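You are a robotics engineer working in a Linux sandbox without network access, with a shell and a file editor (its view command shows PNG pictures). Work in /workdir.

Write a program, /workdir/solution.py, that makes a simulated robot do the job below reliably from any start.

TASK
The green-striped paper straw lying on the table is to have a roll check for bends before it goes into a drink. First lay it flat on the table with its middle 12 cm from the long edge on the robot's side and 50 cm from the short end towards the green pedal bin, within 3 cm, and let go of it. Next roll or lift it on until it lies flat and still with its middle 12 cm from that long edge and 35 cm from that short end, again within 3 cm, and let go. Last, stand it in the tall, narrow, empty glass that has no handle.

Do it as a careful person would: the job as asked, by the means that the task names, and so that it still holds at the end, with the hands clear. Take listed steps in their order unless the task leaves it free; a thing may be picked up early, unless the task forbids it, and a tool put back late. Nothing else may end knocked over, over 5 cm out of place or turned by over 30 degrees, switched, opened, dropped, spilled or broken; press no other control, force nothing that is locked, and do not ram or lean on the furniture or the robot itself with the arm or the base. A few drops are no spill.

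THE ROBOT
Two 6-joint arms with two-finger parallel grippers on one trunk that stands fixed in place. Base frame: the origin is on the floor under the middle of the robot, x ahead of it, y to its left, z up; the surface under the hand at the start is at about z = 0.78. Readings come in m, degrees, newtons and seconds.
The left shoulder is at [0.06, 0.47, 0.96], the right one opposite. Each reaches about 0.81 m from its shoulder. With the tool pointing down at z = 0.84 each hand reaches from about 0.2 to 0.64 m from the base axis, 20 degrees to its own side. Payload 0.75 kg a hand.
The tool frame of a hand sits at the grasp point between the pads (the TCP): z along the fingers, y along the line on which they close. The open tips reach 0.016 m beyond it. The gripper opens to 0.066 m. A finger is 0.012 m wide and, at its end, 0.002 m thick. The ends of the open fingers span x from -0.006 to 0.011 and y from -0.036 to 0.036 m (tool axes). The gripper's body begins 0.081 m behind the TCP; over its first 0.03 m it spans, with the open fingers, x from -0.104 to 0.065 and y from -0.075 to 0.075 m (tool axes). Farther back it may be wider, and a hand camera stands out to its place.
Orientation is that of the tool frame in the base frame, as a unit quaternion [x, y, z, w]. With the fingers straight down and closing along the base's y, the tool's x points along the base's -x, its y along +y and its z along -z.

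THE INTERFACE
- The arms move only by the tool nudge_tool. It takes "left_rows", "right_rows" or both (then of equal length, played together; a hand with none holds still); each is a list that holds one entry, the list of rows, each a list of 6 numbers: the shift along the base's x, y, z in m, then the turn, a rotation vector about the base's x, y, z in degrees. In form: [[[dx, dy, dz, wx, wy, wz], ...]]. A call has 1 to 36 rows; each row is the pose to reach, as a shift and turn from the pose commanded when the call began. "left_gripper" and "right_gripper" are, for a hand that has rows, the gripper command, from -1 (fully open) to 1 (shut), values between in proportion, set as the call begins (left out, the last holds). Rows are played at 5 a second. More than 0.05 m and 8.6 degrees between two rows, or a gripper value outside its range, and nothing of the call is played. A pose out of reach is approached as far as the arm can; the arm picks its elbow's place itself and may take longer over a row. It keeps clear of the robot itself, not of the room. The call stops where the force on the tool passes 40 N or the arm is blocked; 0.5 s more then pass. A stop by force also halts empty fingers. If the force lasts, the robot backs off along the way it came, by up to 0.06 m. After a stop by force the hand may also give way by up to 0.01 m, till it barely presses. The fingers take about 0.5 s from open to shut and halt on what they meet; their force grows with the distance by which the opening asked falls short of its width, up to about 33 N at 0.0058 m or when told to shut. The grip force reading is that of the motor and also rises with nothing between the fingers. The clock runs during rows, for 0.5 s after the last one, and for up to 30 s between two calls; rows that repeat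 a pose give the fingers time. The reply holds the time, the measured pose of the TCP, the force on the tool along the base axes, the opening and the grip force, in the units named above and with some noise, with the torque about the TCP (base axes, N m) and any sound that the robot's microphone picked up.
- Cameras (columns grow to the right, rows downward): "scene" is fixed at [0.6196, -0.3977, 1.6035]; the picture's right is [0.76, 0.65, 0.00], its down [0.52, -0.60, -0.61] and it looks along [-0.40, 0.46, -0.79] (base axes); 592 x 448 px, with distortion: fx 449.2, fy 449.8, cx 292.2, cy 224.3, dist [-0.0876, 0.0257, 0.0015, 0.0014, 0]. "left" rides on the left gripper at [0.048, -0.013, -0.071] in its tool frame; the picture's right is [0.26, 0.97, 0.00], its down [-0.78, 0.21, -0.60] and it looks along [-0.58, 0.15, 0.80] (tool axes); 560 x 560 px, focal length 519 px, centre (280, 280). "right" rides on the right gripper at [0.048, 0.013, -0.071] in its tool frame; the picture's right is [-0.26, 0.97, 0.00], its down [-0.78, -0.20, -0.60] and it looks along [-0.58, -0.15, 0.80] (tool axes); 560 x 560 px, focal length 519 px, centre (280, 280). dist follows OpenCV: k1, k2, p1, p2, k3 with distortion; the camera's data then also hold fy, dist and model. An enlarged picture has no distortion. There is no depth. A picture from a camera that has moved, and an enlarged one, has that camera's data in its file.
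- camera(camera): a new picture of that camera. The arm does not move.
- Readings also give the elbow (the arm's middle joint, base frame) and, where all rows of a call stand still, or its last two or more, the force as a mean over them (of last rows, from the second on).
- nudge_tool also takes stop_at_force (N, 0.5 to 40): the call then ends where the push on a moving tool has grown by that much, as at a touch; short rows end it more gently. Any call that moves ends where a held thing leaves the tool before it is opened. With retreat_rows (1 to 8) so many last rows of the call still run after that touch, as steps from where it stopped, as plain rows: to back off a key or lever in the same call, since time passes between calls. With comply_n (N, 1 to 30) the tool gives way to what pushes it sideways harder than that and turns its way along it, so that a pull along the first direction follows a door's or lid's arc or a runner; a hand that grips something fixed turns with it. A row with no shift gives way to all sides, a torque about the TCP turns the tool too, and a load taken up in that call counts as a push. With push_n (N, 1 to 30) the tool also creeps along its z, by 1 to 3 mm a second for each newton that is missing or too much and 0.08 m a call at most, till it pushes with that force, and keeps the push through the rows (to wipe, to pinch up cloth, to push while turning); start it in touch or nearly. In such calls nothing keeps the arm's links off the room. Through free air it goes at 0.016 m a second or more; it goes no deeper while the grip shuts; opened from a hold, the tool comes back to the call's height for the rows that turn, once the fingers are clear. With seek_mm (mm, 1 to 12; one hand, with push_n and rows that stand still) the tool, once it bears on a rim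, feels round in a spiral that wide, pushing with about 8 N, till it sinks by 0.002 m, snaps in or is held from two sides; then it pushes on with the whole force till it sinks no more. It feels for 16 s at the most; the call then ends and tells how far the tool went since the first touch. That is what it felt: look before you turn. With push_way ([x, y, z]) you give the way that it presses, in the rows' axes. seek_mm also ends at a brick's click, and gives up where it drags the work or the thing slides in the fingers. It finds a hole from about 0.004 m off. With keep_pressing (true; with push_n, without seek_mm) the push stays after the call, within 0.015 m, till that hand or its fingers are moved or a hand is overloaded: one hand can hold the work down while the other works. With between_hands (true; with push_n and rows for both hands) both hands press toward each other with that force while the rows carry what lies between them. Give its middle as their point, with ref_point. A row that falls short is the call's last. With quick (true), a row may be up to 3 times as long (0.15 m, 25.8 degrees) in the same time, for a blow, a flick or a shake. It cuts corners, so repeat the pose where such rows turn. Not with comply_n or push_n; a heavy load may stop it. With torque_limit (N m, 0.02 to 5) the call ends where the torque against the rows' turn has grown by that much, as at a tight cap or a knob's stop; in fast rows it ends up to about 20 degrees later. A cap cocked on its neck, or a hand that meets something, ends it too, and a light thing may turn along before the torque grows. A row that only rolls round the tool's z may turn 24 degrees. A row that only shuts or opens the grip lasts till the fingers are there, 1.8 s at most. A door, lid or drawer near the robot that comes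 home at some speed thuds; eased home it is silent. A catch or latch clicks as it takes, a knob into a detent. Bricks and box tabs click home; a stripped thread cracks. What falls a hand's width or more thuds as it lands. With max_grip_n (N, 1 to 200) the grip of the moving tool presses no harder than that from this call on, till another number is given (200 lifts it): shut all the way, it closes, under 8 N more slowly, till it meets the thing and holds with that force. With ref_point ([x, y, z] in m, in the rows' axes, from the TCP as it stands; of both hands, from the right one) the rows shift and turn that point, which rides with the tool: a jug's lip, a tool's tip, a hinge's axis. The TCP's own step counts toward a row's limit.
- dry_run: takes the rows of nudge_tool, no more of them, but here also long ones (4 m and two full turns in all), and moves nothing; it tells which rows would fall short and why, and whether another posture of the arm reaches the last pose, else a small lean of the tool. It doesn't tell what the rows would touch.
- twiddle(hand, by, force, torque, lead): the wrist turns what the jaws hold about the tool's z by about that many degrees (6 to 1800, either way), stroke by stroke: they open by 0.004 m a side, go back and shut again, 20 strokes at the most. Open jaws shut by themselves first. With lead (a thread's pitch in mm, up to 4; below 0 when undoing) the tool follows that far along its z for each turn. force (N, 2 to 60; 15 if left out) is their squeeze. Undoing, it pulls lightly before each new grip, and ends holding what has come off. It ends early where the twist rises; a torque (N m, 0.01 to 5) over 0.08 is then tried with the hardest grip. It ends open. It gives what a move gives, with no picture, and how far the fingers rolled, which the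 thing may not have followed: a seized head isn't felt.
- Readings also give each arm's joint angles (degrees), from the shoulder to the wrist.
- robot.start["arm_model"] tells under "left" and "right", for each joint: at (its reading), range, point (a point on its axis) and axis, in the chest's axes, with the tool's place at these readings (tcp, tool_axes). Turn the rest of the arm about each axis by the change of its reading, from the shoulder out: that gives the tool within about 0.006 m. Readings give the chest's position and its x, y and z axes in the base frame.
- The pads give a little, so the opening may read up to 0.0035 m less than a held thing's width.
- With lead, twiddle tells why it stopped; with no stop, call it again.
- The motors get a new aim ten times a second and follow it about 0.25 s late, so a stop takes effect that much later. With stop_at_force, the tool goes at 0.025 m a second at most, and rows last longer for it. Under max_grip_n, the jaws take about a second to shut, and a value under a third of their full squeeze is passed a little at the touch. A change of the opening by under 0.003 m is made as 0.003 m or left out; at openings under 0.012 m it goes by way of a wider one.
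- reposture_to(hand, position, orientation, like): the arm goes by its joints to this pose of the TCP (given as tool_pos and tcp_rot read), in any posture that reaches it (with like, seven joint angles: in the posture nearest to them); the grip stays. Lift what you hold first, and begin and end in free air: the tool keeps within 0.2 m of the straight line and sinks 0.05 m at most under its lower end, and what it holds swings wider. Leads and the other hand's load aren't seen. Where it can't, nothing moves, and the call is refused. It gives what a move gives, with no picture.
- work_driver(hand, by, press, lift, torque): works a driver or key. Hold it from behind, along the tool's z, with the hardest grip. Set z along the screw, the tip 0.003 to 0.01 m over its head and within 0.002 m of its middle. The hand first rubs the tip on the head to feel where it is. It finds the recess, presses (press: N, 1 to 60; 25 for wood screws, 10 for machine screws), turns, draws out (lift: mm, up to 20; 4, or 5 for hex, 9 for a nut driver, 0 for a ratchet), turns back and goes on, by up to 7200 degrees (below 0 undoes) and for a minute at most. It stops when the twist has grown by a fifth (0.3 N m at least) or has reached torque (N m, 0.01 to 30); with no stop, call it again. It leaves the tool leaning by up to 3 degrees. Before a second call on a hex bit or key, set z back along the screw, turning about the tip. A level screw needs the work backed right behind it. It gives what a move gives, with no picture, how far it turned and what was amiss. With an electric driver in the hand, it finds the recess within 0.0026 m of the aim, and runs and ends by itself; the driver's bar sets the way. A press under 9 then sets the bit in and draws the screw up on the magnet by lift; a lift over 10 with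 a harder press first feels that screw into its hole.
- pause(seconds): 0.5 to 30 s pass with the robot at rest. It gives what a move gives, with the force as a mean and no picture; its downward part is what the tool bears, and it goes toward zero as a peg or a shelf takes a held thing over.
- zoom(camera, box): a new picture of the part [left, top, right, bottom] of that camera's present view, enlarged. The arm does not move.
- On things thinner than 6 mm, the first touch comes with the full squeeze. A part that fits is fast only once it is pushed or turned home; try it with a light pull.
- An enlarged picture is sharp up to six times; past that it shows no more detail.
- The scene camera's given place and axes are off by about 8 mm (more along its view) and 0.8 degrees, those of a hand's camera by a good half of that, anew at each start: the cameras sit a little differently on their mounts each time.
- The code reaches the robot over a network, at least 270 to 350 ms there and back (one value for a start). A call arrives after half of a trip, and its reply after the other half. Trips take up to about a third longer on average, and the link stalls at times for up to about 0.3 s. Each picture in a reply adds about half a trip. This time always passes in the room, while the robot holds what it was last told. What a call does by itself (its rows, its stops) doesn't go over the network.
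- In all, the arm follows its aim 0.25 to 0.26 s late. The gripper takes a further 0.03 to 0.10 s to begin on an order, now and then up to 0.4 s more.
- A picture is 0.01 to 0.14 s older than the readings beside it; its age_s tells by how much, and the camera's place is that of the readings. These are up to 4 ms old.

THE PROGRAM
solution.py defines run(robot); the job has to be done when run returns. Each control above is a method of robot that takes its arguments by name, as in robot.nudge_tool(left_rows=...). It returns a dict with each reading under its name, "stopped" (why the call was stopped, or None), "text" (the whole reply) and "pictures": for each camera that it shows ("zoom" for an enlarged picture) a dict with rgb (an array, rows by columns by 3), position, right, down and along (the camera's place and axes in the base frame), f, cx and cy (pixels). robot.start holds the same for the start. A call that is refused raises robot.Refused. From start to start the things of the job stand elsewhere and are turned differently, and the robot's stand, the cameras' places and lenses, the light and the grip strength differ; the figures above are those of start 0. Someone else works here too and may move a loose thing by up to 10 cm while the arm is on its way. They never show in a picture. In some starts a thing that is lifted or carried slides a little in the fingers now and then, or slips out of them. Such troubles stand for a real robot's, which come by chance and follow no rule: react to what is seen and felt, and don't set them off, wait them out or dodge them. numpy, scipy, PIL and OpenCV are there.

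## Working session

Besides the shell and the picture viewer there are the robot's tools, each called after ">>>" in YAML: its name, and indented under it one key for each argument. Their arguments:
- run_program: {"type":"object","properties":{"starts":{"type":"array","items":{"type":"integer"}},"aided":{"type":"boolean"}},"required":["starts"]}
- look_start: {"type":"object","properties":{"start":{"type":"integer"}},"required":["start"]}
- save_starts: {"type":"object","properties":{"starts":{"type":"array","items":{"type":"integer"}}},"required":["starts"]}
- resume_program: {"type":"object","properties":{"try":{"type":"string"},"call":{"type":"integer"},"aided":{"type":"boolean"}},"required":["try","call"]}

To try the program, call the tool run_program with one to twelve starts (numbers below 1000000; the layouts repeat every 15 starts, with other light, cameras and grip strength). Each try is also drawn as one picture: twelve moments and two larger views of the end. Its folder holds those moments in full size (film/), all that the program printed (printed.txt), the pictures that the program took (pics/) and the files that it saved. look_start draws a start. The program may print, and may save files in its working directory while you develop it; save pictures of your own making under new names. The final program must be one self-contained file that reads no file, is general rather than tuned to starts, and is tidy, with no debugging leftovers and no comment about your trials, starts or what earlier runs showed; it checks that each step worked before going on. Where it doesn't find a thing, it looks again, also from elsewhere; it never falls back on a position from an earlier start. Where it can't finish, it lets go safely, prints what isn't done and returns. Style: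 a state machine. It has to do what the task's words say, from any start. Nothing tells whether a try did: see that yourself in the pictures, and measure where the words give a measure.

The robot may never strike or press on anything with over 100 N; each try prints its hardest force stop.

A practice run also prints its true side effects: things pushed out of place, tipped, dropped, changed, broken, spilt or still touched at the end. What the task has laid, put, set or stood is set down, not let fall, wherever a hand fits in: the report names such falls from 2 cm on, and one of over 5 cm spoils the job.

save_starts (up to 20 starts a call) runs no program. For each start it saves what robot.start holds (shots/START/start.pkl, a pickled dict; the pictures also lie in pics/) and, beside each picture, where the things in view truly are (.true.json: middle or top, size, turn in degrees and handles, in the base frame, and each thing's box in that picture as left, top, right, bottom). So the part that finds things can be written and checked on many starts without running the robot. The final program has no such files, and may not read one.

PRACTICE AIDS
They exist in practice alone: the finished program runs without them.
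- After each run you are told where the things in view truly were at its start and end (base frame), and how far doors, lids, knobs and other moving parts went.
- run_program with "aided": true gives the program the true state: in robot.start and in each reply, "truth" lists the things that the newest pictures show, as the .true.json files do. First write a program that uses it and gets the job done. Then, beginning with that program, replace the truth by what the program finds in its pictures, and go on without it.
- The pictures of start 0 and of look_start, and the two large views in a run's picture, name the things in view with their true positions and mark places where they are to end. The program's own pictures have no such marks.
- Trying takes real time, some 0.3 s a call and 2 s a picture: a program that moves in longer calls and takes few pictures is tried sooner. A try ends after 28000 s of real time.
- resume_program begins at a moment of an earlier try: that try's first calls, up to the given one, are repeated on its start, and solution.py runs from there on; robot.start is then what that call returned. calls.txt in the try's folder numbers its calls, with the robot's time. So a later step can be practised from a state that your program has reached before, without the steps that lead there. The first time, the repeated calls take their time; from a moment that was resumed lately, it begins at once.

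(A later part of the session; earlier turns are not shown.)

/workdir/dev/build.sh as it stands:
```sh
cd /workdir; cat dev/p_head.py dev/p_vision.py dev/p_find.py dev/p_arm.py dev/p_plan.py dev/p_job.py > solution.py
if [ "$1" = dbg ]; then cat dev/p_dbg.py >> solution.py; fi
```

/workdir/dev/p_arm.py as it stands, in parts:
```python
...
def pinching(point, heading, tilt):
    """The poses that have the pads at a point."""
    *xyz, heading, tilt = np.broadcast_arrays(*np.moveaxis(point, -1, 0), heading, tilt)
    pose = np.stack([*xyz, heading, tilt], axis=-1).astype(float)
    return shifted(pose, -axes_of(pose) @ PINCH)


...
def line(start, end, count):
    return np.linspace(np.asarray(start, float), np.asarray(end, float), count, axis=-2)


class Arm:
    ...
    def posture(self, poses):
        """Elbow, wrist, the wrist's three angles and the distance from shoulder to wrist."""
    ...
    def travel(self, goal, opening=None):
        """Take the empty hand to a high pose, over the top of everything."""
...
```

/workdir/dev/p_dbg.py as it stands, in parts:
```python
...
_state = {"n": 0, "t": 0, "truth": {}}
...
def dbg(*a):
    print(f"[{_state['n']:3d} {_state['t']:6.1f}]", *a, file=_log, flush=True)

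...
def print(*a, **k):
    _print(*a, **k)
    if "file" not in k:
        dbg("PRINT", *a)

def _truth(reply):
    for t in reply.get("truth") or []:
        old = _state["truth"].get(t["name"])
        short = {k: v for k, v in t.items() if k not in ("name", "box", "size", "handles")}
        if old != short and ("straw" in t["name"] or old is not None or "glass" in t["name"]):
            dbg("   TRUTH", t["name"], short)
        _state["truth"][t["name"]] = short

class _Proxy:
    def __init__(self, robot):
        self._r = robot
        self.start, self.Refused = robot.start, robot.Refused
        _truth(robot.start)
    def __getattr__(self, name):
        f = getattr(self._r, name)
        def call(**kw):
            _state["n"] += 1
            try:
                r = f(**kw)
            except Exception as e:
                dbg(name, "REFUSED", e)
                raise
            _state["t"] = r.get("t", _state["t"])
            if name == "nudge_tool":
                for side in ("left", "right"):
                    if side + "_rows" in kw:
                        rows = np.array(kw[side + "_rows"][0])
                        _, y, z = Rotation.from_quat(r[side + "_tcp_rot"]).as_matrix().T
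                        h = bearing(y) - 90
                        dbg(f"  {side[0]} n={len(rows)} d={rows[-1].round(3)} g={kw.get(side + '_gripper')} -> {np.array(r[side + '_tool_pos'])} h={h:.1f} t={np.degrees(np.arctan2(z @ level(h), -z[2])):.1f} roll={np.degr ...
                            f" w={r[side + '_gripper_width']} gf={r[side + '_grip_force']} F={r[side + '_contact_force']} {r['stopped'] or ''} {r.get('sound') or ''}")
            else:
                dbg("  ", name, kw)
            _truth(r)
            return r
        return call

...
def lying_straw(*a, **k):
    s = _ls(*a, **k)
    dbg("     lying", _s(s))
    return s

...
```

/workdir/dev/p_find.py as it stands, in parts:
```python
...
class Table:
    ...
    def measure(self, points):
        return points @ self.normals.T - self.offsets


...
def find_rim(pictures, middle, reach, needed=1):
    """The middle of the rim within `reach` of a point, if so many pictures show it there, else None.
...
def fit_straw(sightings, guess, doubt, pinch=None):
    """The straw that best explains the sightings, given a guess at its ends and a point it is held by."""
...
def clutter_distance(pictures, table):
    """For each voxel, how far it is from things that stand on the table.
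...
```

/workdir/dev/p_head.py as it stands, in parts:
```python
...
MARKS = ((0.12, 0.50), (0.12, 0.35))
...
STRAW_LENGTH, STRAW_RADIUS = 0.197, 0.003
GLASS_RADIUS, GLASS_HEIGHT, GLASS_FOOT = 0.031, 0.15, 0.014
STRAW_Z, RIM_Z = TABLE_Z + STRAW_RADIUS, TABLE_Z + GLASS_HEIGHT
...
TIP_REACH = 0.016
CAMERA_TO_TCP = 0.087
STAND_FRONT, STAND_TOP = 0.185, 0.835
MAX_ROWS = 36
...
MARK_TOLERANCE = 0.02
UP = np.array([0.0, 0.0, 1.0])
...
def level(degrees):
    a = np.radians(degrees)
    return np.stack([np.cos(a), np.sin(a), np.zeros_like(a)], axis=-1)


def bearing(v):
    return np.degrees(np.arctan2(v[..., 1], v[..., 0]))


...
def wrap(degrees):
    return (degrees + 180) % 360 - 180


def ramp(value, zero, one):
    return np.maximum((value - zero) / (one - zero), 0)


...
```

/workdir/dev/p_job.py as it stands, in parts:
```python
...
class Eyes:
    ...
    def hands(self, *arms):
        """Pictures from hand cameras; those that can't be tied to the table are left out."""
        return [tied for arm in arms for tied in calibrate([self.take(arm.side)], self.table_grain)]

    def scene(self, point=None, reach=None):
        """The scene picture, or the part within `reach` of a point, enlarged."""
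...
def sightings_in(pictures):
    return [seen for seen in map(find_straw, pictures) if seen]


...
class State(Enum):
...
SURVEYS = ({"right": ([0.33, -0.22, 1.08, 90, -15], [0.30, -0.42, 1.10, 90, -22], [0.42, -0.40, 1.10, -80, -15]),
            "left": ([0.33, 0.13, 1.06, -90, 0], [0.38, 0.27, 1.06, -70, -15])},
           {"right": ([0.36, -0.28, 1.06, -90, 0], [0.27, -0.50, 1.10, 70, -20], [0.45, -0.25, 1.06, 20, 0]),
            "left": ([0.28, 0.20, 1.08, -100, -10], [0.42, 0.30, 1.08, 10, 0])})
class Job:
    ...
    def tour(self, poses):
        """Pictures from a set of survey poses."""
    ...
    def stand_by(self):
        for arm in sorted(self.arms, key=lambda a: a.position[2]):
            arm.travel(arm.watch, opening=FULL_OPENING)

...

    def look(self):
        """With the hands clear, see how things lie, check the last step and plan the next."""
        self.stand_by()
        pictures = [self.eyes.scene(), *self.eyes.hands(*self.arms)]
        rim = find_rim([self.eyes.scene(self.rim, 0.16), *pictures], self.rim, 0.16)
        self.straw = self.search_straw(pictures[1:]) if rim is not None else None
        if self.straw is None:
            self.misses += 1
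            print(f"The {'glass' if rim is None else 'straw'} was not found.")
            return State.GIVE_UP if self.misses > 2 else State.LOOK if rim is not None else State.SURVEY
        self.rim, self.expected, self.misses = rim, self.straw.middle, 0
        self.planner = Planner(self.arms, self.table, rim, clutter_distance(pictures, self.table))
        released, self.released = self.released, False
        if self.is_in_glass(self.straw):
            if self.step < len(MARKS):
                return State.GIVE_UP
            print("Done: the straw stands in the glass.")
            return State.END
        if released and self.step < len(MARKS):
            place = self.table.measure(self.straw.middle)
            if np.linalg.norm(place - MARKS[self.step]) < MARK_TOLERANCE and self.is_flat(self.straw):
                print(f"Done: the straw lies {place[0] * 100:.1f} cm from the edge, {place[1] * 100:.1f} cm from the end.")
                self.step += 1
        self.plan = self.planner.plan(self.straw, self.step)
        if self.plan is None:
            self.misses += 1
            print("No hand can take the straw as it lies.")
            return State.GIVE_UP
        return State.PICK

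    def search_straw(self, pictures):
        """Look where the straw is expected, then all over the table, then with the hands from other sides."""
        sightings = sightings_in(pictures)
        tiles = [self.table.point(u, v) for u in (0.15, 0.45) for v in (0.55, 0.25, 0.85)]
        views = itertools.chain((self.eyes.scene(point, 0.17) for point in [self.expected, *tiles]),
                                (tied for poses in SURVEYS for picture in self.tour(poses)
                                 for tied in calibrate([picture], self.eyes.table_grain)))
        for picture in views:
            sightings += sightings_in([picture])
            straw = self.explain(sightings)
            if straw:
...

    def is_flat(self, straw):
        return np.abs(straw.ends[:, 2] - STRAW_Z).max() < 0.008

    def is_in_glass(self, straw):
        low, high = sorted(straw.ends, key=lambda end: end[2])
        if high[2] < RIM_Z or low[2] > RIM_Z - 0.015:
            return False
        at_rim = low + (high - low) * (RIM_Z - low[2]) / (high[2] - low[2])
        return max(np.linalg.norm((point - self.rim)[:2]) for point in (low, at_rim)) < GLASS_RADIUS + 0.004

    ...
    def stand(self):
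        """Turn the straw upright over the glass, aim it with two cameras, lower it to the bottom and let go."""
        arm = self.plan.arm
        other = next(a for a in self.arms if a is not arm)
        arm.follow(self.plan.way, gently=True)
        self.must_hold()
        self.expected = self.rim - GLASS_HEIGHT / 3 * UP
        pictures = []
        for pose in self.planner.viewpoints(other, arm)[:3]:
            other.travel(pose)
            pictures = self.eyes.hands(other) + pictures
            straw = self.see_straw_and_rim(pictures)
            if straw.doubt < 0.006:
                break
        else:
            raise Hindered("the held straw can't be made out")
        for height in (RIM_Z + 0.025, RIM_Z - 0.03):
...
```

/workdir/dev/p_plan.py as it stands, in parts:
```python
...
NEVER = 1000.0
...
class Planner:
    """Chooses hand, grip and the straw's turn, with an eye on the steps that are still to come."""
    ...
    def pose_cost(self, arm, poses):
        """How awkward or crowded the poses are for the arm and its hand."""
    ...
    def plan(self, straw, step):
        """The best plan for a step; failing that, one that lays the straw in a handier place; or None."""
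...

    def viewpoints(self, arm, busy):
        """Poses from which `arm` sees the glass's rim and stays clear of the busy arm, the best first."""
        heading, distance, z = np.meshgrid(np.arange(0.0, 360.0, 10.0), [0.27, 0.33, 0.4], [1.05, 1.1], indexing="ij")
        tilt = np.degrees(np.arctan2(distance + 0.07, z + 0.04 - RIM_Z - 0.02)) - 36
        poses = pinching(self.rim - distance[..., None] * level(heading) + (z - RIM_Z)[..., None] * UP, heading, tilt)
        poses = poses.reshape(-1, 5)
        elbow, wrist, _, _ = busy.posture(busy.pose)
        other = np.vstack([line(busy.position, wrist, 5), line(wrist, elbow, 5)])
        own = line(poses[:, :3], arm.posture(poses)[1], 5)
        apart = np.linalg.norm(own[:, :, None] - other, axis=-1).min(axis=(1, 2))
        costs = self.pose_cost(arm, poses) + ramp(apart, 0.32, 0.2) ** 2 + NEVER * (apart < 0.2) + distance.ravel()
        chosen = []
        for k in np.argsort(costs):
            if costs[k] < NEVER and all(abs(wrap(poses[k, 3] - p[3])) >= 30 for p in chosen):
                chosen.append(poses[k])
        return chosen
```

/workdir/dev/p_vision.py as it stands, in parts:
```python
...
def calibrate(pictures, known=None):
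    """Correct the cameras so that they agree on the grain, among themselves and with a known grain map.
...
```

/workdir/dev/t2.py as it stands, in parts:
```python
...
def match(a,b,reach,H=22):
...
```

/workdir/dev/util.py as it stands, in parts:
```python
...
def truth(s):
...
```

View /workdir/runs/007_start0/film.png

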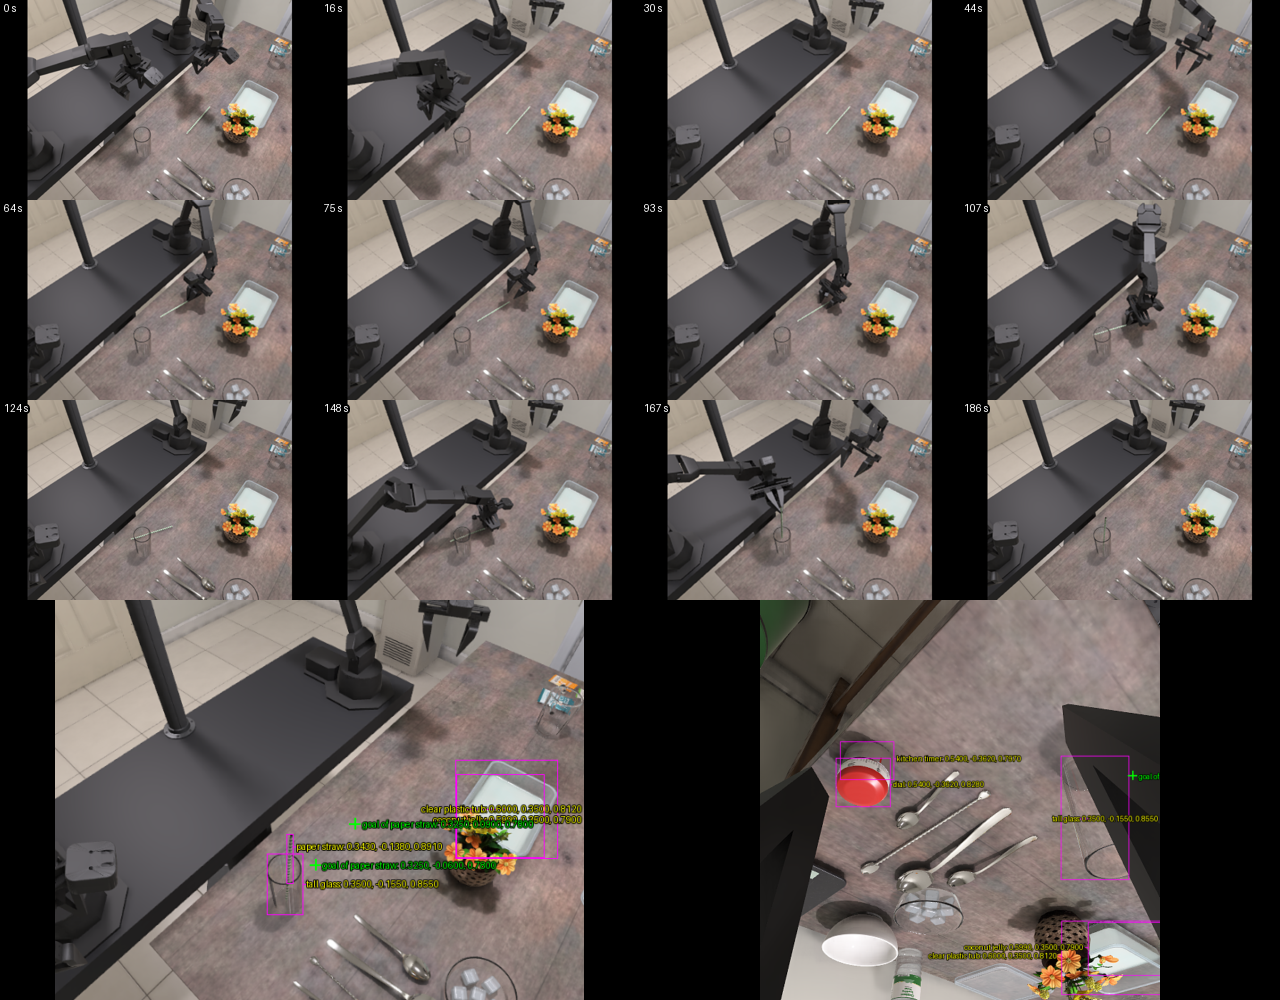

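```bash
cd /workdir; python - <<'EOF'
import re
s=open('dev/p_dbg.py').read()
a=s.index('def _truth(reply):'); b=s.index('class _Proxy')
s=s[:a]+'''def _truth(reply):
    for t in reply.get("truth") or []:
        if "centre" not in t or t["name"] in ("ice cube",):
            continue
        key = t["name"]
        olds = _state["truth"].setdefault(key, [])
        short = (t["centre"], t.get("yaw"), t.get("tilt"), t.get("foot_top_z"))
        if key == "paper straw":
            if not olds or olds[-1] != short:
                dbg("   TRUTH straw", *short)
            olds.append(short)
        elif not any(o[0] == short[0] for o in olds):
            if key == "tall glass" or any(np.linalg.norm(np.subtract(o[0], short[0])) < 0.11 for o in olds):
                dbg("   TRUTH", key, *short)
            olds.append(short)

'''+s[b:]
open('dev/p_dbg.py','w').write(s)
EOF
grep -v "ice cube\|tall glass\|ice bowl" runs/007_start0/dbg.txt | sed -n '58,140p' | cut -c1-210
```

```text
[ 36   63.1] -- see_held mid [0.3351 0.0921 0.8209] way [ 0.2466  0.969  -0.0147] misfit 0.0014 doubt 0.0156 rim [ 0.3507 -0.1605  0.929 ] held [-0.1375  0.0068  0.0955  0.0336  0.004  -0.002 ] cpu 0.0
[ 37   65.5]   l n=2 d=[-0.013 -0.005 -0.024  0.645  0.428  0.083] g=None -> [0.3367 0.1507 0.8237] h=-105.3 t=30.7 roll=1.8 w=0.0048 gf=7.0 F=[4.4, -1.5, 5.8]  
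[ 37   65.5]    TRUTH paper straw {'centre': [0.325, 0.086, 0.812], 'yaw': -105.0, 'tilt': 20, 'foot_top_z': [0.806, 0.817]}
[ 38   66.6]   l n=1 d=[-0.002  0.004 -0.013  1.157  1.593  0.267] g=None -> [0.3333 0.1545 0.8097] h=-104.9 t=30.1 roll=0.1 w=0.0048 gf=7.5 F=[3.5, -2.1, 4.7]  
[ 38   66.6]    TRUTH paper straw {'centre': [0.321, 0.09, 0.797], 'yaw': -104.0, 'tilt': 22, 'foot_top_z': [0.793, 0.801]}
[ 39   67.6]   l n=1 d=[ 0.001 -0.    -0.012  0.087  0.101 -0.148] g=None -> [0.332  0.1558 0.7958] h=-105.2 t=29.7 roll=-0.4 w=0.0048 gf=7.0 F=[-2.0, 1.3, 5.8]  
[ 39   67.6]    TRUTH paper straw {'centre': [0.32, 0.092, 0.783], 'yaw': -104.0, 'tilt': 22, 'foot_top_z': [0.779, 0.787]}
[ 40   68.6]   l n=1 d=[ 0.     0.    -0.004  0.     0.     0.   ] g=None -> [0.3325 0.1555 0.7958] h=-104.8 t=30.1 roll=-0.4 w=0.0048 gf=7.7 F=[-10.8, 7.4, 12.8]  
[ 40   68.6]    TRUTH paper straw {'centre': [0.32, 0.091, 0.783], 'yaw': -104.0, 'tilt': 23, 'foot_top_z': [0.779, 0.787]}
[ 41   69.6]   l n=1 d=[ 0.     0.    -0.004  0.     0.     0.   ] g=None -> [0.3331 0.155  0.7958] h=-104.9 t=30.4 roll=-0.4 w=0.0051 gf=8.0 F=[-6.5, 8.6, 18.4]  
[ 41   69.6]    TRUTH paper straw {'centre': [0.321, 0.09, 0.783], 'yaw': -104.0, 'tilt': 22, 'foot_top_z': [0.779, 0.787]}
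[ 42   70.7]   l n=1 d=[0.    0.    0.005 0.    0.    0.   ] g=None -> [0.3333 0.1547 0.7957] h=-104.4 t=30.5 roll=-0.4 w=0.0048 gf=7.6 F=[-3.8, 2.6, 7.0]  
[ 42   70.7]    TRUTH paper straw {'centre': [0.322, 0.09, 0.783], 'yaw': -104.0, 'tilt': 23, 'foot_top_z': [0.779, 0.787]}
[ 43   73.3]   l n=4 d=[0. 0. 0. 0. 0. 0.] g=-0.33333333333333326 -> [0.3338 0.1545 0.7958] h=-104.5 t=30.4 roll=-0.5 w=0.0438 gf=0.1 F=[-1.9, 0.3, 0.0]  
[ 44   75.0]   l n=4 d=[ 0.009  0.034  0.06  -0.135 -0.52   0.   ] g=None -> [0.3429 0.1899 0.8426] h=-105.1 t=29.1 roll=-1.0 w=0.0438 gf=0.1 F=[11.5, -8.4, -6.4]  
[ 44   75.0] == look step 0
[ 45   77.0]   l n=6 d=[ 0.     0.     0.187 -0.272 -0.991  0.   ] g=None -> [0.3455 0.1899 1.0259] h=-105.2 t=29.2 roll=-0.8 w=0.0438 gf=0.2 F=[-1.7, 0.3, -8.3]  
[ 46   79.4]   l n=8 d=[-0.055  0.26   0.054 19.639  1.778 44.594] g=-1.0 -> [0.2908 0.4492 1.0899] h=-60.7 t=10.3 roll=0.8 w=0.0659 gf=0.1 F=[3.1, -0.4, -7.1]  
[ 47   79.4]    camera {'camera': 'scene'}
[ 48   79.4]    camera {'camera': 'left'}
[ 49   79.4]    camera {'camera': 'right'}
[ 50   79.4]    zoom {'camera': 'scene', 'box': [128, 204, 383, 397]}
[ 50   79.4]      straw in left (10, [1, 0], [139.0, 190.0, 78.0, 226.0])
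[ 50   79.4]      straw in right None
[ 51   79.4]    zoom {'camera': 'scene', 'box': [225, 169, 431, 325]}
[ 51   79.4]      straw in scene (22, [1, 1], [192.0, 292.0, 394.0, 170.0])
[ 51   79.4]      lying mid [0.324  0.0847 0.783 ] way [ 0.2387  0.9711 -0.    ] misfit 0.0006 doubt 0.0022
[ 51   79.4] -- explain [('left', 10, [1, 0]), ('scene', 22, [1, 1])] mid [0.324  0.0847 0.783 ] way [ 0.2387  0.9711 -0.    ] misfit 0.0006 doubt 0.0022 cpu 0.0
[ 51   79.4] PRINT Done: the straw lies 12.2 cm from the edge, 49.8 cm from the end.
[ 51   79.4] -- plan left off -0.06 pick [  0.3399   0.1495   0.7944  76.1904 -20.    ] end [  0.3549  -0.0054   0.8244  60.     -20.    ] target [ 0.3215 -0.0632  0.783 ] rim [ 0.3509 -0.161   0.9293] marks [0
[ 51   79.4] == pick step 1
[ 52   87.8]   l n=21 d=[  0.055  -0.276  -0.06   -6.247  38.222 133.186] g=-0.33333333333333326 -> [0.3446 0.1738 1.0352] h=75.4 t=-19.0 roll=1.8 w=0.0438 gf=0.1 F=[0.2, 2.1, 3.8]  
[ 53   89.8]   l n=6 d=[ 0.001 -0.001 -0.175 -1.386 -1.465  0.832] g=-0.33333333333333326 -> [0.3441 0.1726 0.8652] h=76.4 t=-20.5 roll=-0.3 w=0.0438 gf=0.1 F=[4.0, -2.5, 6.5]  
[ 54   89.8]    camera {'camera': 'left'}
[ 54   89.8]      straw in left (10, [1, 0], [242.0, 260.0, 311.0, -28.0])
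[ 54   89.8]      lying mid [0.3232 0.0843 0.783 ] way [ 0.2391  0.971  -0.    ] misfit 0.0000 doubt 0.0047
[ 55   91.8]   l n=3 d=[-0.003 -0.015 -0.047  0.532  0.198 -0.189] g=None -> [0.3389 0.1583 0.8131] h=76.2 t=-19.6 roll=0.3 w=0.0438 gf=0.2 F=[-4.8, 4.0, 4.8]  
[ 56   91.8]    camera {'camera': 'left'}
[ 56   91.8]      straw in left (10, [1, 0], [226.0, 357.0, 324.0, -38.0])
[ 57   93.5]   l n=2 d=[ 0.    -0.009 -0.017 -0.419 -0.235 -0.003] g=None -> [0.3368 0.1516 0.7942] h=76.3 t=-19.6 roll=0.6 w=0.0438 gf=0.0 F=[-9.0, 9.4, 5.6]  
[ 58   94.6]   l n=1 d=[ 0.     0.    -0.004  0.     0.     0.   ] g=None -> [0.3374 0.1504 0.7935] h=76.3 t=-19.7 roll=0.3 w=0.0435 gf=0.1 F=[-9.6, 11.1, 11.3]  
[ 59   95.6]   l n=1 d=[ 0.     0.    -0.004  0.     0.     0.   ] g=None -> [0.3383 0.1504 0.7936] h=76.0 t=-20.0 roll=0.2 w=0.0451 gf=3.6 F=[-13.5, 14.5, 18.0]  
[ 60   96.6]   l n=1 d=[0.    0.    0.004 0.    0.    0.   ] g=None -> [0.3382 0.1504 0.7936] h=76.1 t=-20.0 roll=0.3 w=0.0448 gf=2.9 F=[-10.9, 9.6, 10.1]  
[ 61  101.2]   l n=4 d=[0. 0. 0. 0. 0. 0.] g=1.0 -> [0.3389 0.1488 0.7935] h=76.2 t=-20.0 roll=0.2 w=0.0051 gf=5.5 F=[-8.6, 7.1, 7.2]  
[ 61  101.2]    TRUTH paper straw {'centre': [0.327, 0.089, 0.783], 'yaw': -103.0, 'tilt': 23, 'foot_top_z': [0.779, 0.787]}
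[ 62  102.5]   l n=2 d=[ 0.     0.     0.03  -0.048 -0.195  0.   ] g=None -> [0.3353 0.1531 0.807 ] h=76.2 t=-19.5 roll=1.5 w=0.0051 gf=5.0 F=[0.5, -1.8, -7.9]  
[ 62  102.5]    TRUTH paper straw {'centre': [0.323, 0.093, 0.796], 'yaw': -103.0, 'tilt': 24, 'foot_top_z': [0.792, 0.801]}
[ 63  103.7]   l n=2 d=[ 0.004 -0.004  0.017 -0.89  -1.346 -0.048] g=None -> [0.3391 0.1506 0.8216] h=76.1 t=-20.0 roll=0.3 w=0.0051 gf=4.7 F=[-2.9, 2.3, -9.6]  
[ 63  103.7]    TRUTH paper straw {'centre': [0.327, 0.09, 0.811], 'yaw': -103.0, 'tilt': 23, 'foot_top_z': [0.807, 0.816]}
[ 63  103.7] == lay step 1
[ 64  106.3]   l n=9 d=[  0.016  -0.156   0.003  -0.123  -0.247 -16.09 ] g=None -> [ 0.3614 -0.0064  0.8367] h=60.3 t=-20.6 roll=-1.8 w=0.0051 gf=4.6 F=[-15.2, 17.4, 0.2]  
[ 64  106.3]    TRUTH paper straw {'centre': [0.332, -0.061, 0.829], 'yaw': -120.0, 'tilt': 21, 'foot_top_z': [0.822, 0.835]}
[ 65  106.3]    zoom {'camera': 'scene', 'box': [178, 215, 386, 372]}
[ 65  106.3]    TRUTH paper straw {'centre': [0.332, -0.062, 0.828], 'yaw': -120.0, 'tilt': 21, 'foot_top_z': [0.822, 0.834]}
[ 66  106.3]    camera {'camera': 'right'}
[ 66  106.3]      straw in scene (17, [1, 0], [179.0, 245.0, 376.0, 185.0])
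[ 66  106.3]      straw in right None
[ 66  106.3] -- see_held mid [ 0.3353 -0.0596  0.8248] way [ 0.4876  0.8729 -0.016 ] misfit 0.0009 doubt 0.0168 rim [ 0.3509 -0.161   0.9293] held [ 0.1438 -0.0042  0.0653 -0.0416 -0.0024 -0.0012] cpu 0.1
[ 67  108.7]   l n=2 d=[-0.014 -0.004 -0.027  1.406  1.232 -0.322] g=None -> [ 0.3487 -0.0121  0.8132] h=59.8 t=-20.1 roll=0.1 w=0.0051 gf=4.4 F=[-2.2, 4.1, 4.0]  
[ 67  108.7]    TRUTH paper straw {'centre': [0.319, -0.066, 0.804], 'yaw': -120.0, 'tilt': 23, 'foot_top_z': [0.799, 0.81]}
[ 68  109.7]   l n=1 d=[-0.001  0.002 -0.017  0.024 -0.171  0.231] g=None -> [ 0.3478 -0.0128  0.798 ] h=59.9 t=-20.3 roll=-0.3 w=0.0051 gf=4.8 F=[5.2, -4.8, 4.6]  
[ 68  109.7]    TRUTH paper straw {'centre': [0.319, -0.067, 0.789], 'yaw': -120.0, 'tilt': 22, 'foot_top_z': [0.784, 0.795]}
[ 69  110.7]   l n=1 d=[ 0.     0.    -0.004  0.     0.     0.   ] g=None -> [ 0.3471 -0.0126  0.7934] h=60.0 t=-20.1 roll=-0.2 w=0.0051 gf=4.9 F=[1.9, -0.9, 5.4]  
[ 69  110.7]    TRUTH paper straw {'centre': [0.318, -0.067, 0.785], 'yaw': -120.0, 'tilt': 22, 'foot_top_z': [0.779, 0.79]}
[ 70  111.8]   l n=1 d=[ 0.     0.    -0.004  0.     0.     0.   ] g=None -> [ 0.347  -0.013   0.7925] h=60.2 t=-20.2 roll=-0.3 w=0.0051 gf=5.0 F=[2.6, -0.9, 9.2]  
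[ 70  111.8]    TRUTH paper straw {'centre': [0.318, -0.068, 0.783], 'yaw': -120.0, 'tilt': 22, 'foot_top_z': [0.779, 0.787]}
[ 71  112.8]   l n=1 d=[ 0.     0.    -0.004  0.     0.     0.   ] g=None -> [ 0.3474 -0.0137  0.7924] h=60.2 t=-20.3 roll=-0.5 w=0.0051 gf=5.2 F=[-3.5, 7.1, 12.6]  
[ 71  112.8]    TRUTH paper straw {'centre': [0.319, -0.068, 0.783], 'yaw': -120.0, 'tilt': 22, 'foot_top_z': [0.779, 0.787]}
[ 72  113.8]   l n=1 d=[0.    0.    0.004 0.    0.    0.   ] g=None -> [ 0.3475 -0.0139  0.7923] h=60.2 t=-20.4 roll=-0.5 w=0.0051 gf=4.9 F=[1.8, -1.8, 9.8]  
[ 72  113.8]    TRUTH paper straw {'centre': [0.319, -0.069, 0.783], 'yaw': -120.0, 'tilt': 22, 'foot_top_z': [0.779, 0.787]}
[ 73  116.0]   l n=4 d=[0. 0. 0. 0. 0. 0.] g=-0.33333333333333326 -> [ 0.3486 -0.014   0.7929] h=60.3 t=-20.3 roll=-0.6 w=0.0442 gf=0.1 F=[-2.6, 4.9, -0.9]  
[ 73  116.0]    TRUTH paper straw {'centre': [0.319, -0.069, 0.783], 'yaw': -120.0, 'tilt': 23, 'foot_top_z': [0.779, 0.787]}
[ 74  117.6]   l n=4 d=[ 0.012  0.021  0.066  0.29   0.511 -0.   ] g=None -> [0.3561 0.0106 0.8306] h=59.9 t=-19.3 roll=2.4 w=0.0442 gf=0.1 F=[5.7, -8.2, -7.6]  
[ 74  117.6] == look step 1
[ 75  119.7]   l n=6 d=[-0.018  0.021  0.199 -1.191 -2.026  0.   ] g=None -> [0.3433 0.0266 1.0273] h=60.2 t=-19.0 roll=0.3 w=0.0442 gf=0.0 F=[-2.3, 2.3, -9.6]  
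[ 76  124.1]   l n=18 d=[  -0.053    0.423    0.053   -0.231  -34.991 -117.254] g=-1.0 -> [0.2922 0.4527 1.1072] h=-61.2 t=8.2 roll=-3.2 w=0.0659 gf=0.1 F=[10.5, -0.3, 6.8]  
[ 77  124.1]    camera {'camera': 'scene'}
[ 78  124.1]    camera {'camera': 'left'}
[ 79  124.1]    camera {'camera': 'right'}
[ 80  124.1]    zoom {'camera': 'scene', 'box': [128, 204, 383, 397]}
[ 80  124.1]      straw in left (11, [0, 1], [35.0, 303.0, 106.0, 291.0])
[ 80  124.1]      straw in right None
[ 81  124.1]    zoom {'camera': 'scene', 'box': [172, 210, 392, 377]}
```

```bash
cd /workdir; python - <<'EOF'
s=open('dev/p_plan.py').read()
a=s.index('    def viewpoints(')
s=s[:a]+'''    def viewpoints(self, arm, point, busy, seen_from):
        """Poses from which `arm` sees a point from a new side and stays clear of the other arm, the best first."""
        heading, distance, z = np.meshgrid(np.arange(0.0, 360.0, 10.0), [0.2, 0.27, 0.33, 0.4], [1.05, 1.1])
        heading, distance, z = heading.ravel(), distance.ravel(), z.ravel()
        tilt = np.degrees(np.arctan2(distance + 0.07, z + 0.04 - point[2])) - CAMERA_SLANT
        poses = pinching(point - distance[:, None] * level(heading) + (z - point[2])[:, None] * UP, heading, tilt)
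        elbow, wrist, _, _ = busy.posture(busy.pose)
        other = np.vstack([line(busy.position, wrist, 5), line(wrist, elbow, 5)])
        own = line(poses[:, :3], arm.posture(poses)[1], 5)
        apart = np.linalg.norm(own[:, :, None] - other, axis=-1).min(axis=(1, 2))
        costs = (self.pose_cost(arm, poses) + ramp(apart, 0.32, 0.2) ** 2 + NEVER * (apart < 0.2)
                 + 3 * np.abs(distance - 0.3) + (level(heading) @ level(bearing(point - seen_from))) ** 4)
        chosen = []
        for k in np.argsort(costs):
            if costs[k] < NEVER and all(abs(wrap(heading[k] - pose[3])) >= 30 for pose in chosen):
                chosen.append(poses[k])
        return chosen[:3]

'''
open('dev/p_plan.py','w').write(s)
s=open('dev/p_head.py').read()
s=s.replace("CAMERA_TO_TCP = 0.087\n","CAMERA_TO_TCP, CAMERA_SLANT = 0.087, 36\n")
open('dev/p_head.py','w').write(s)
s=open('dev/p_job.py').read()
a=s.index('    def look(self):'); b=s.index('    def is_flat(')
s=s[:a]+'''    def look(self):
        """With the hands clear, see how things lie, check the last step and plan the next."""
        self.stand_by()
        pictures = [self.eyes.scene(), *self.eyes.hands(*self.arms)]
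        rim = find_rim([self.eyes.scene(self.rim, 0.16), *pictures], self.rim, 0.16)
        if rim is None:
            print("The glass is not where it was.")
            return State.SURVEY
        self.rim = rim
        self.planner = Planner(self.arms, self.table, rim, clutter_distance(pictures, self.table))
        self.straw = self.search_straw(pictures[1:])
        if self.straw is None:
            self.misses += 1
            print("The straw was not found.")
            return State.GIVE_UP if self.misses > 2 else State.LOOK
        self.expected, self.misses = self.straw.middle, 0
        released, self.released = self.released, False
        if self.is_in_glass(self.straw):
            if self.step < len(MARKS):
                return State.GIVE_UP
            print("Done: the straw stands in the glass.")
            return State.END
        if released and self.step < len(MARKS):
            place = self.table.measure(self.straw.middle)
            if np.linalg.norm(place - MARKS[self.step]) < MARK_TOLERANCE and self.is_flat(self.straw):
                print(f"Done: the straw lies {place[0] * 100:.1f} cm from the edge, {place[1] * 100:.1f} cm from the end.")
                self.step += 1
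        self.plan = self.planner.plan(self.straw, self.step)
        if self.plan is None:
            self.misses += 1
            print("No hand can take the straw as it lies.")
            return State.GIVE_UP
        return State.PICK

    def search_straw(self, pictures):
        """Take more and more pictures until two from different places agree on the straw."""
        sightings = []
        for picture in itertools.chain(pictures, self.search_views(sightings)):
            for seen in sightings_in([picture]):
                for earlier in sightings[::-1]:
                    straw = self.explain([earlier, seen])
                    if straw:
                        self.stand_by()
                        return straw
                sightings.append(seen)
        return None

    def search_views(self, sightings):
        """Pictures of where the straw is expected, then of the whole table, then from the survey's poses."""
        tiles = [self.table.point(u, v) for u in (0.15, 0.45) for v in (0.55, 0.25, 0.85)]
        yield self.eyes.scene(self.expected, 0.17)
        for tile in tiles:
            if not any(seen.picture.camera == "scene" for seen in sightings):
                yield self.eyes.scene(tile, 0.17)
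        point = lying_straw(sightings[-1:]).middle if sightings and self.expected[2] < STRAW_Z + 0.02 else self.expected
        for arm, other in itertools.permutations(sorted(self.arms, key=lambda a: -abs(a.shoulder[1] - point[1]))):
            for pose in self.planner.viewpoints(arm, point, other, self.eyes.reference.place):
                arm.travel(pose)
                yield from self.eyes.hands(arm)
            arm.travel(arm.watch)
        for poses in SURVEYS:
            for picture in self.tour(poses):
                yield from calibrate([picture], self.eyes.table_grain)

    def explain(self, sightings):
        """The straw, if two sightings pin it down: flat on the table, in the glass or lying on something."""
        first, second = (seen.picture.place for seen in sightings)
        if np.linalg.norm(first - second) < 0.1 or sum(seen.stripes for seen in sightings) < 20:
            return None
        flat = lying_straw(sightings)
        upright = self.rim + np.array([[GLASS_FOOT], [GLASS_FOOT + STRAW_LENGTH]]) * UP - GLASS_HEIGHT * UP
        fits = [flat] + [fit_straw(sightings, guess, 0.1) for guess in (upright, flat.ends)]
        return next((fit for fit in fits if fit.misfit < 0.007 and fit.doubt < 0.008), None)

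'''+s[b:]
s=s.replace("self.planner.viewpoints(other, arm)[:3]","self.planner.viewpoints(other, self.rim + 0.02 * UP, arm, self.eyes.reference.place)")
open('dev/p_job.py','w').write(s)
EOF
cat > dev/summ.py <<'EOF'
import sys,glob,re,os
sys.path.insert(0,'/workdir/dev')
import numpy as np
from util import truth
for d in sorted(glob.glob(f'/workdir/runs/{int(sys.argv[1]):03d}_*'),key=lambda d:int(d.split('start')[1].split('_')[0])):
    s=int(d.split('start')[1].split('_')[0]); T=truth(s); ex,ey=T['edge']
    out=[];last=None;state=''
    if not os.path.exists(d+'/dbg.txt'): continue
    for l in open(d+'/dbg.txt'):
        m=re.match(r'\[ *(\d+) +([\d.]+)\] (.*)',l)
        if not m: out.append(l.rstrip()[:150]); continue
        n,t,x=m.groups()
        if 'TRUTH straw' in x: last=(int(n),eval(x[x.index('['):x.index(']')+1]))
        elif 'TRUTH' in x and int(n)>0: out.append(f'#{n} {x.strip()[6:70]}')
        elif x.startswith('== '):
            if state=='lay' and last: out.append(f'(true {100*(last[1][0]-ex):.1f},{100*(last[1][1]-ey):.1f} z{last[1][2]} age{int(n)-last[0]})')
            state=x.split()[1]; out.append(state[:3].upper()+n)
        elif x.startswith('PRINT'): out.append('"'+x[6:].replace('Done: the straw ','').replace(' cm from the edge','').replace(' cm from the end.','')[:90]+'"')
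        elif x.startswith('-- plan') and 'off' in x:
            p=x.split(); pk=[float(v) for v in re.search(r'pick \[(.*?)\]',x).group(1).split()]
            out.append(f'{p[2][0]}/{p[4]}/{pk[4]:.0f}')
    print(f's{s} L{s%15}:',' '.join(out))
EOF
sh dev/build.sh dbg; python -c "import solution"; rm -f dbg.txt
```

```text
(no output)
```

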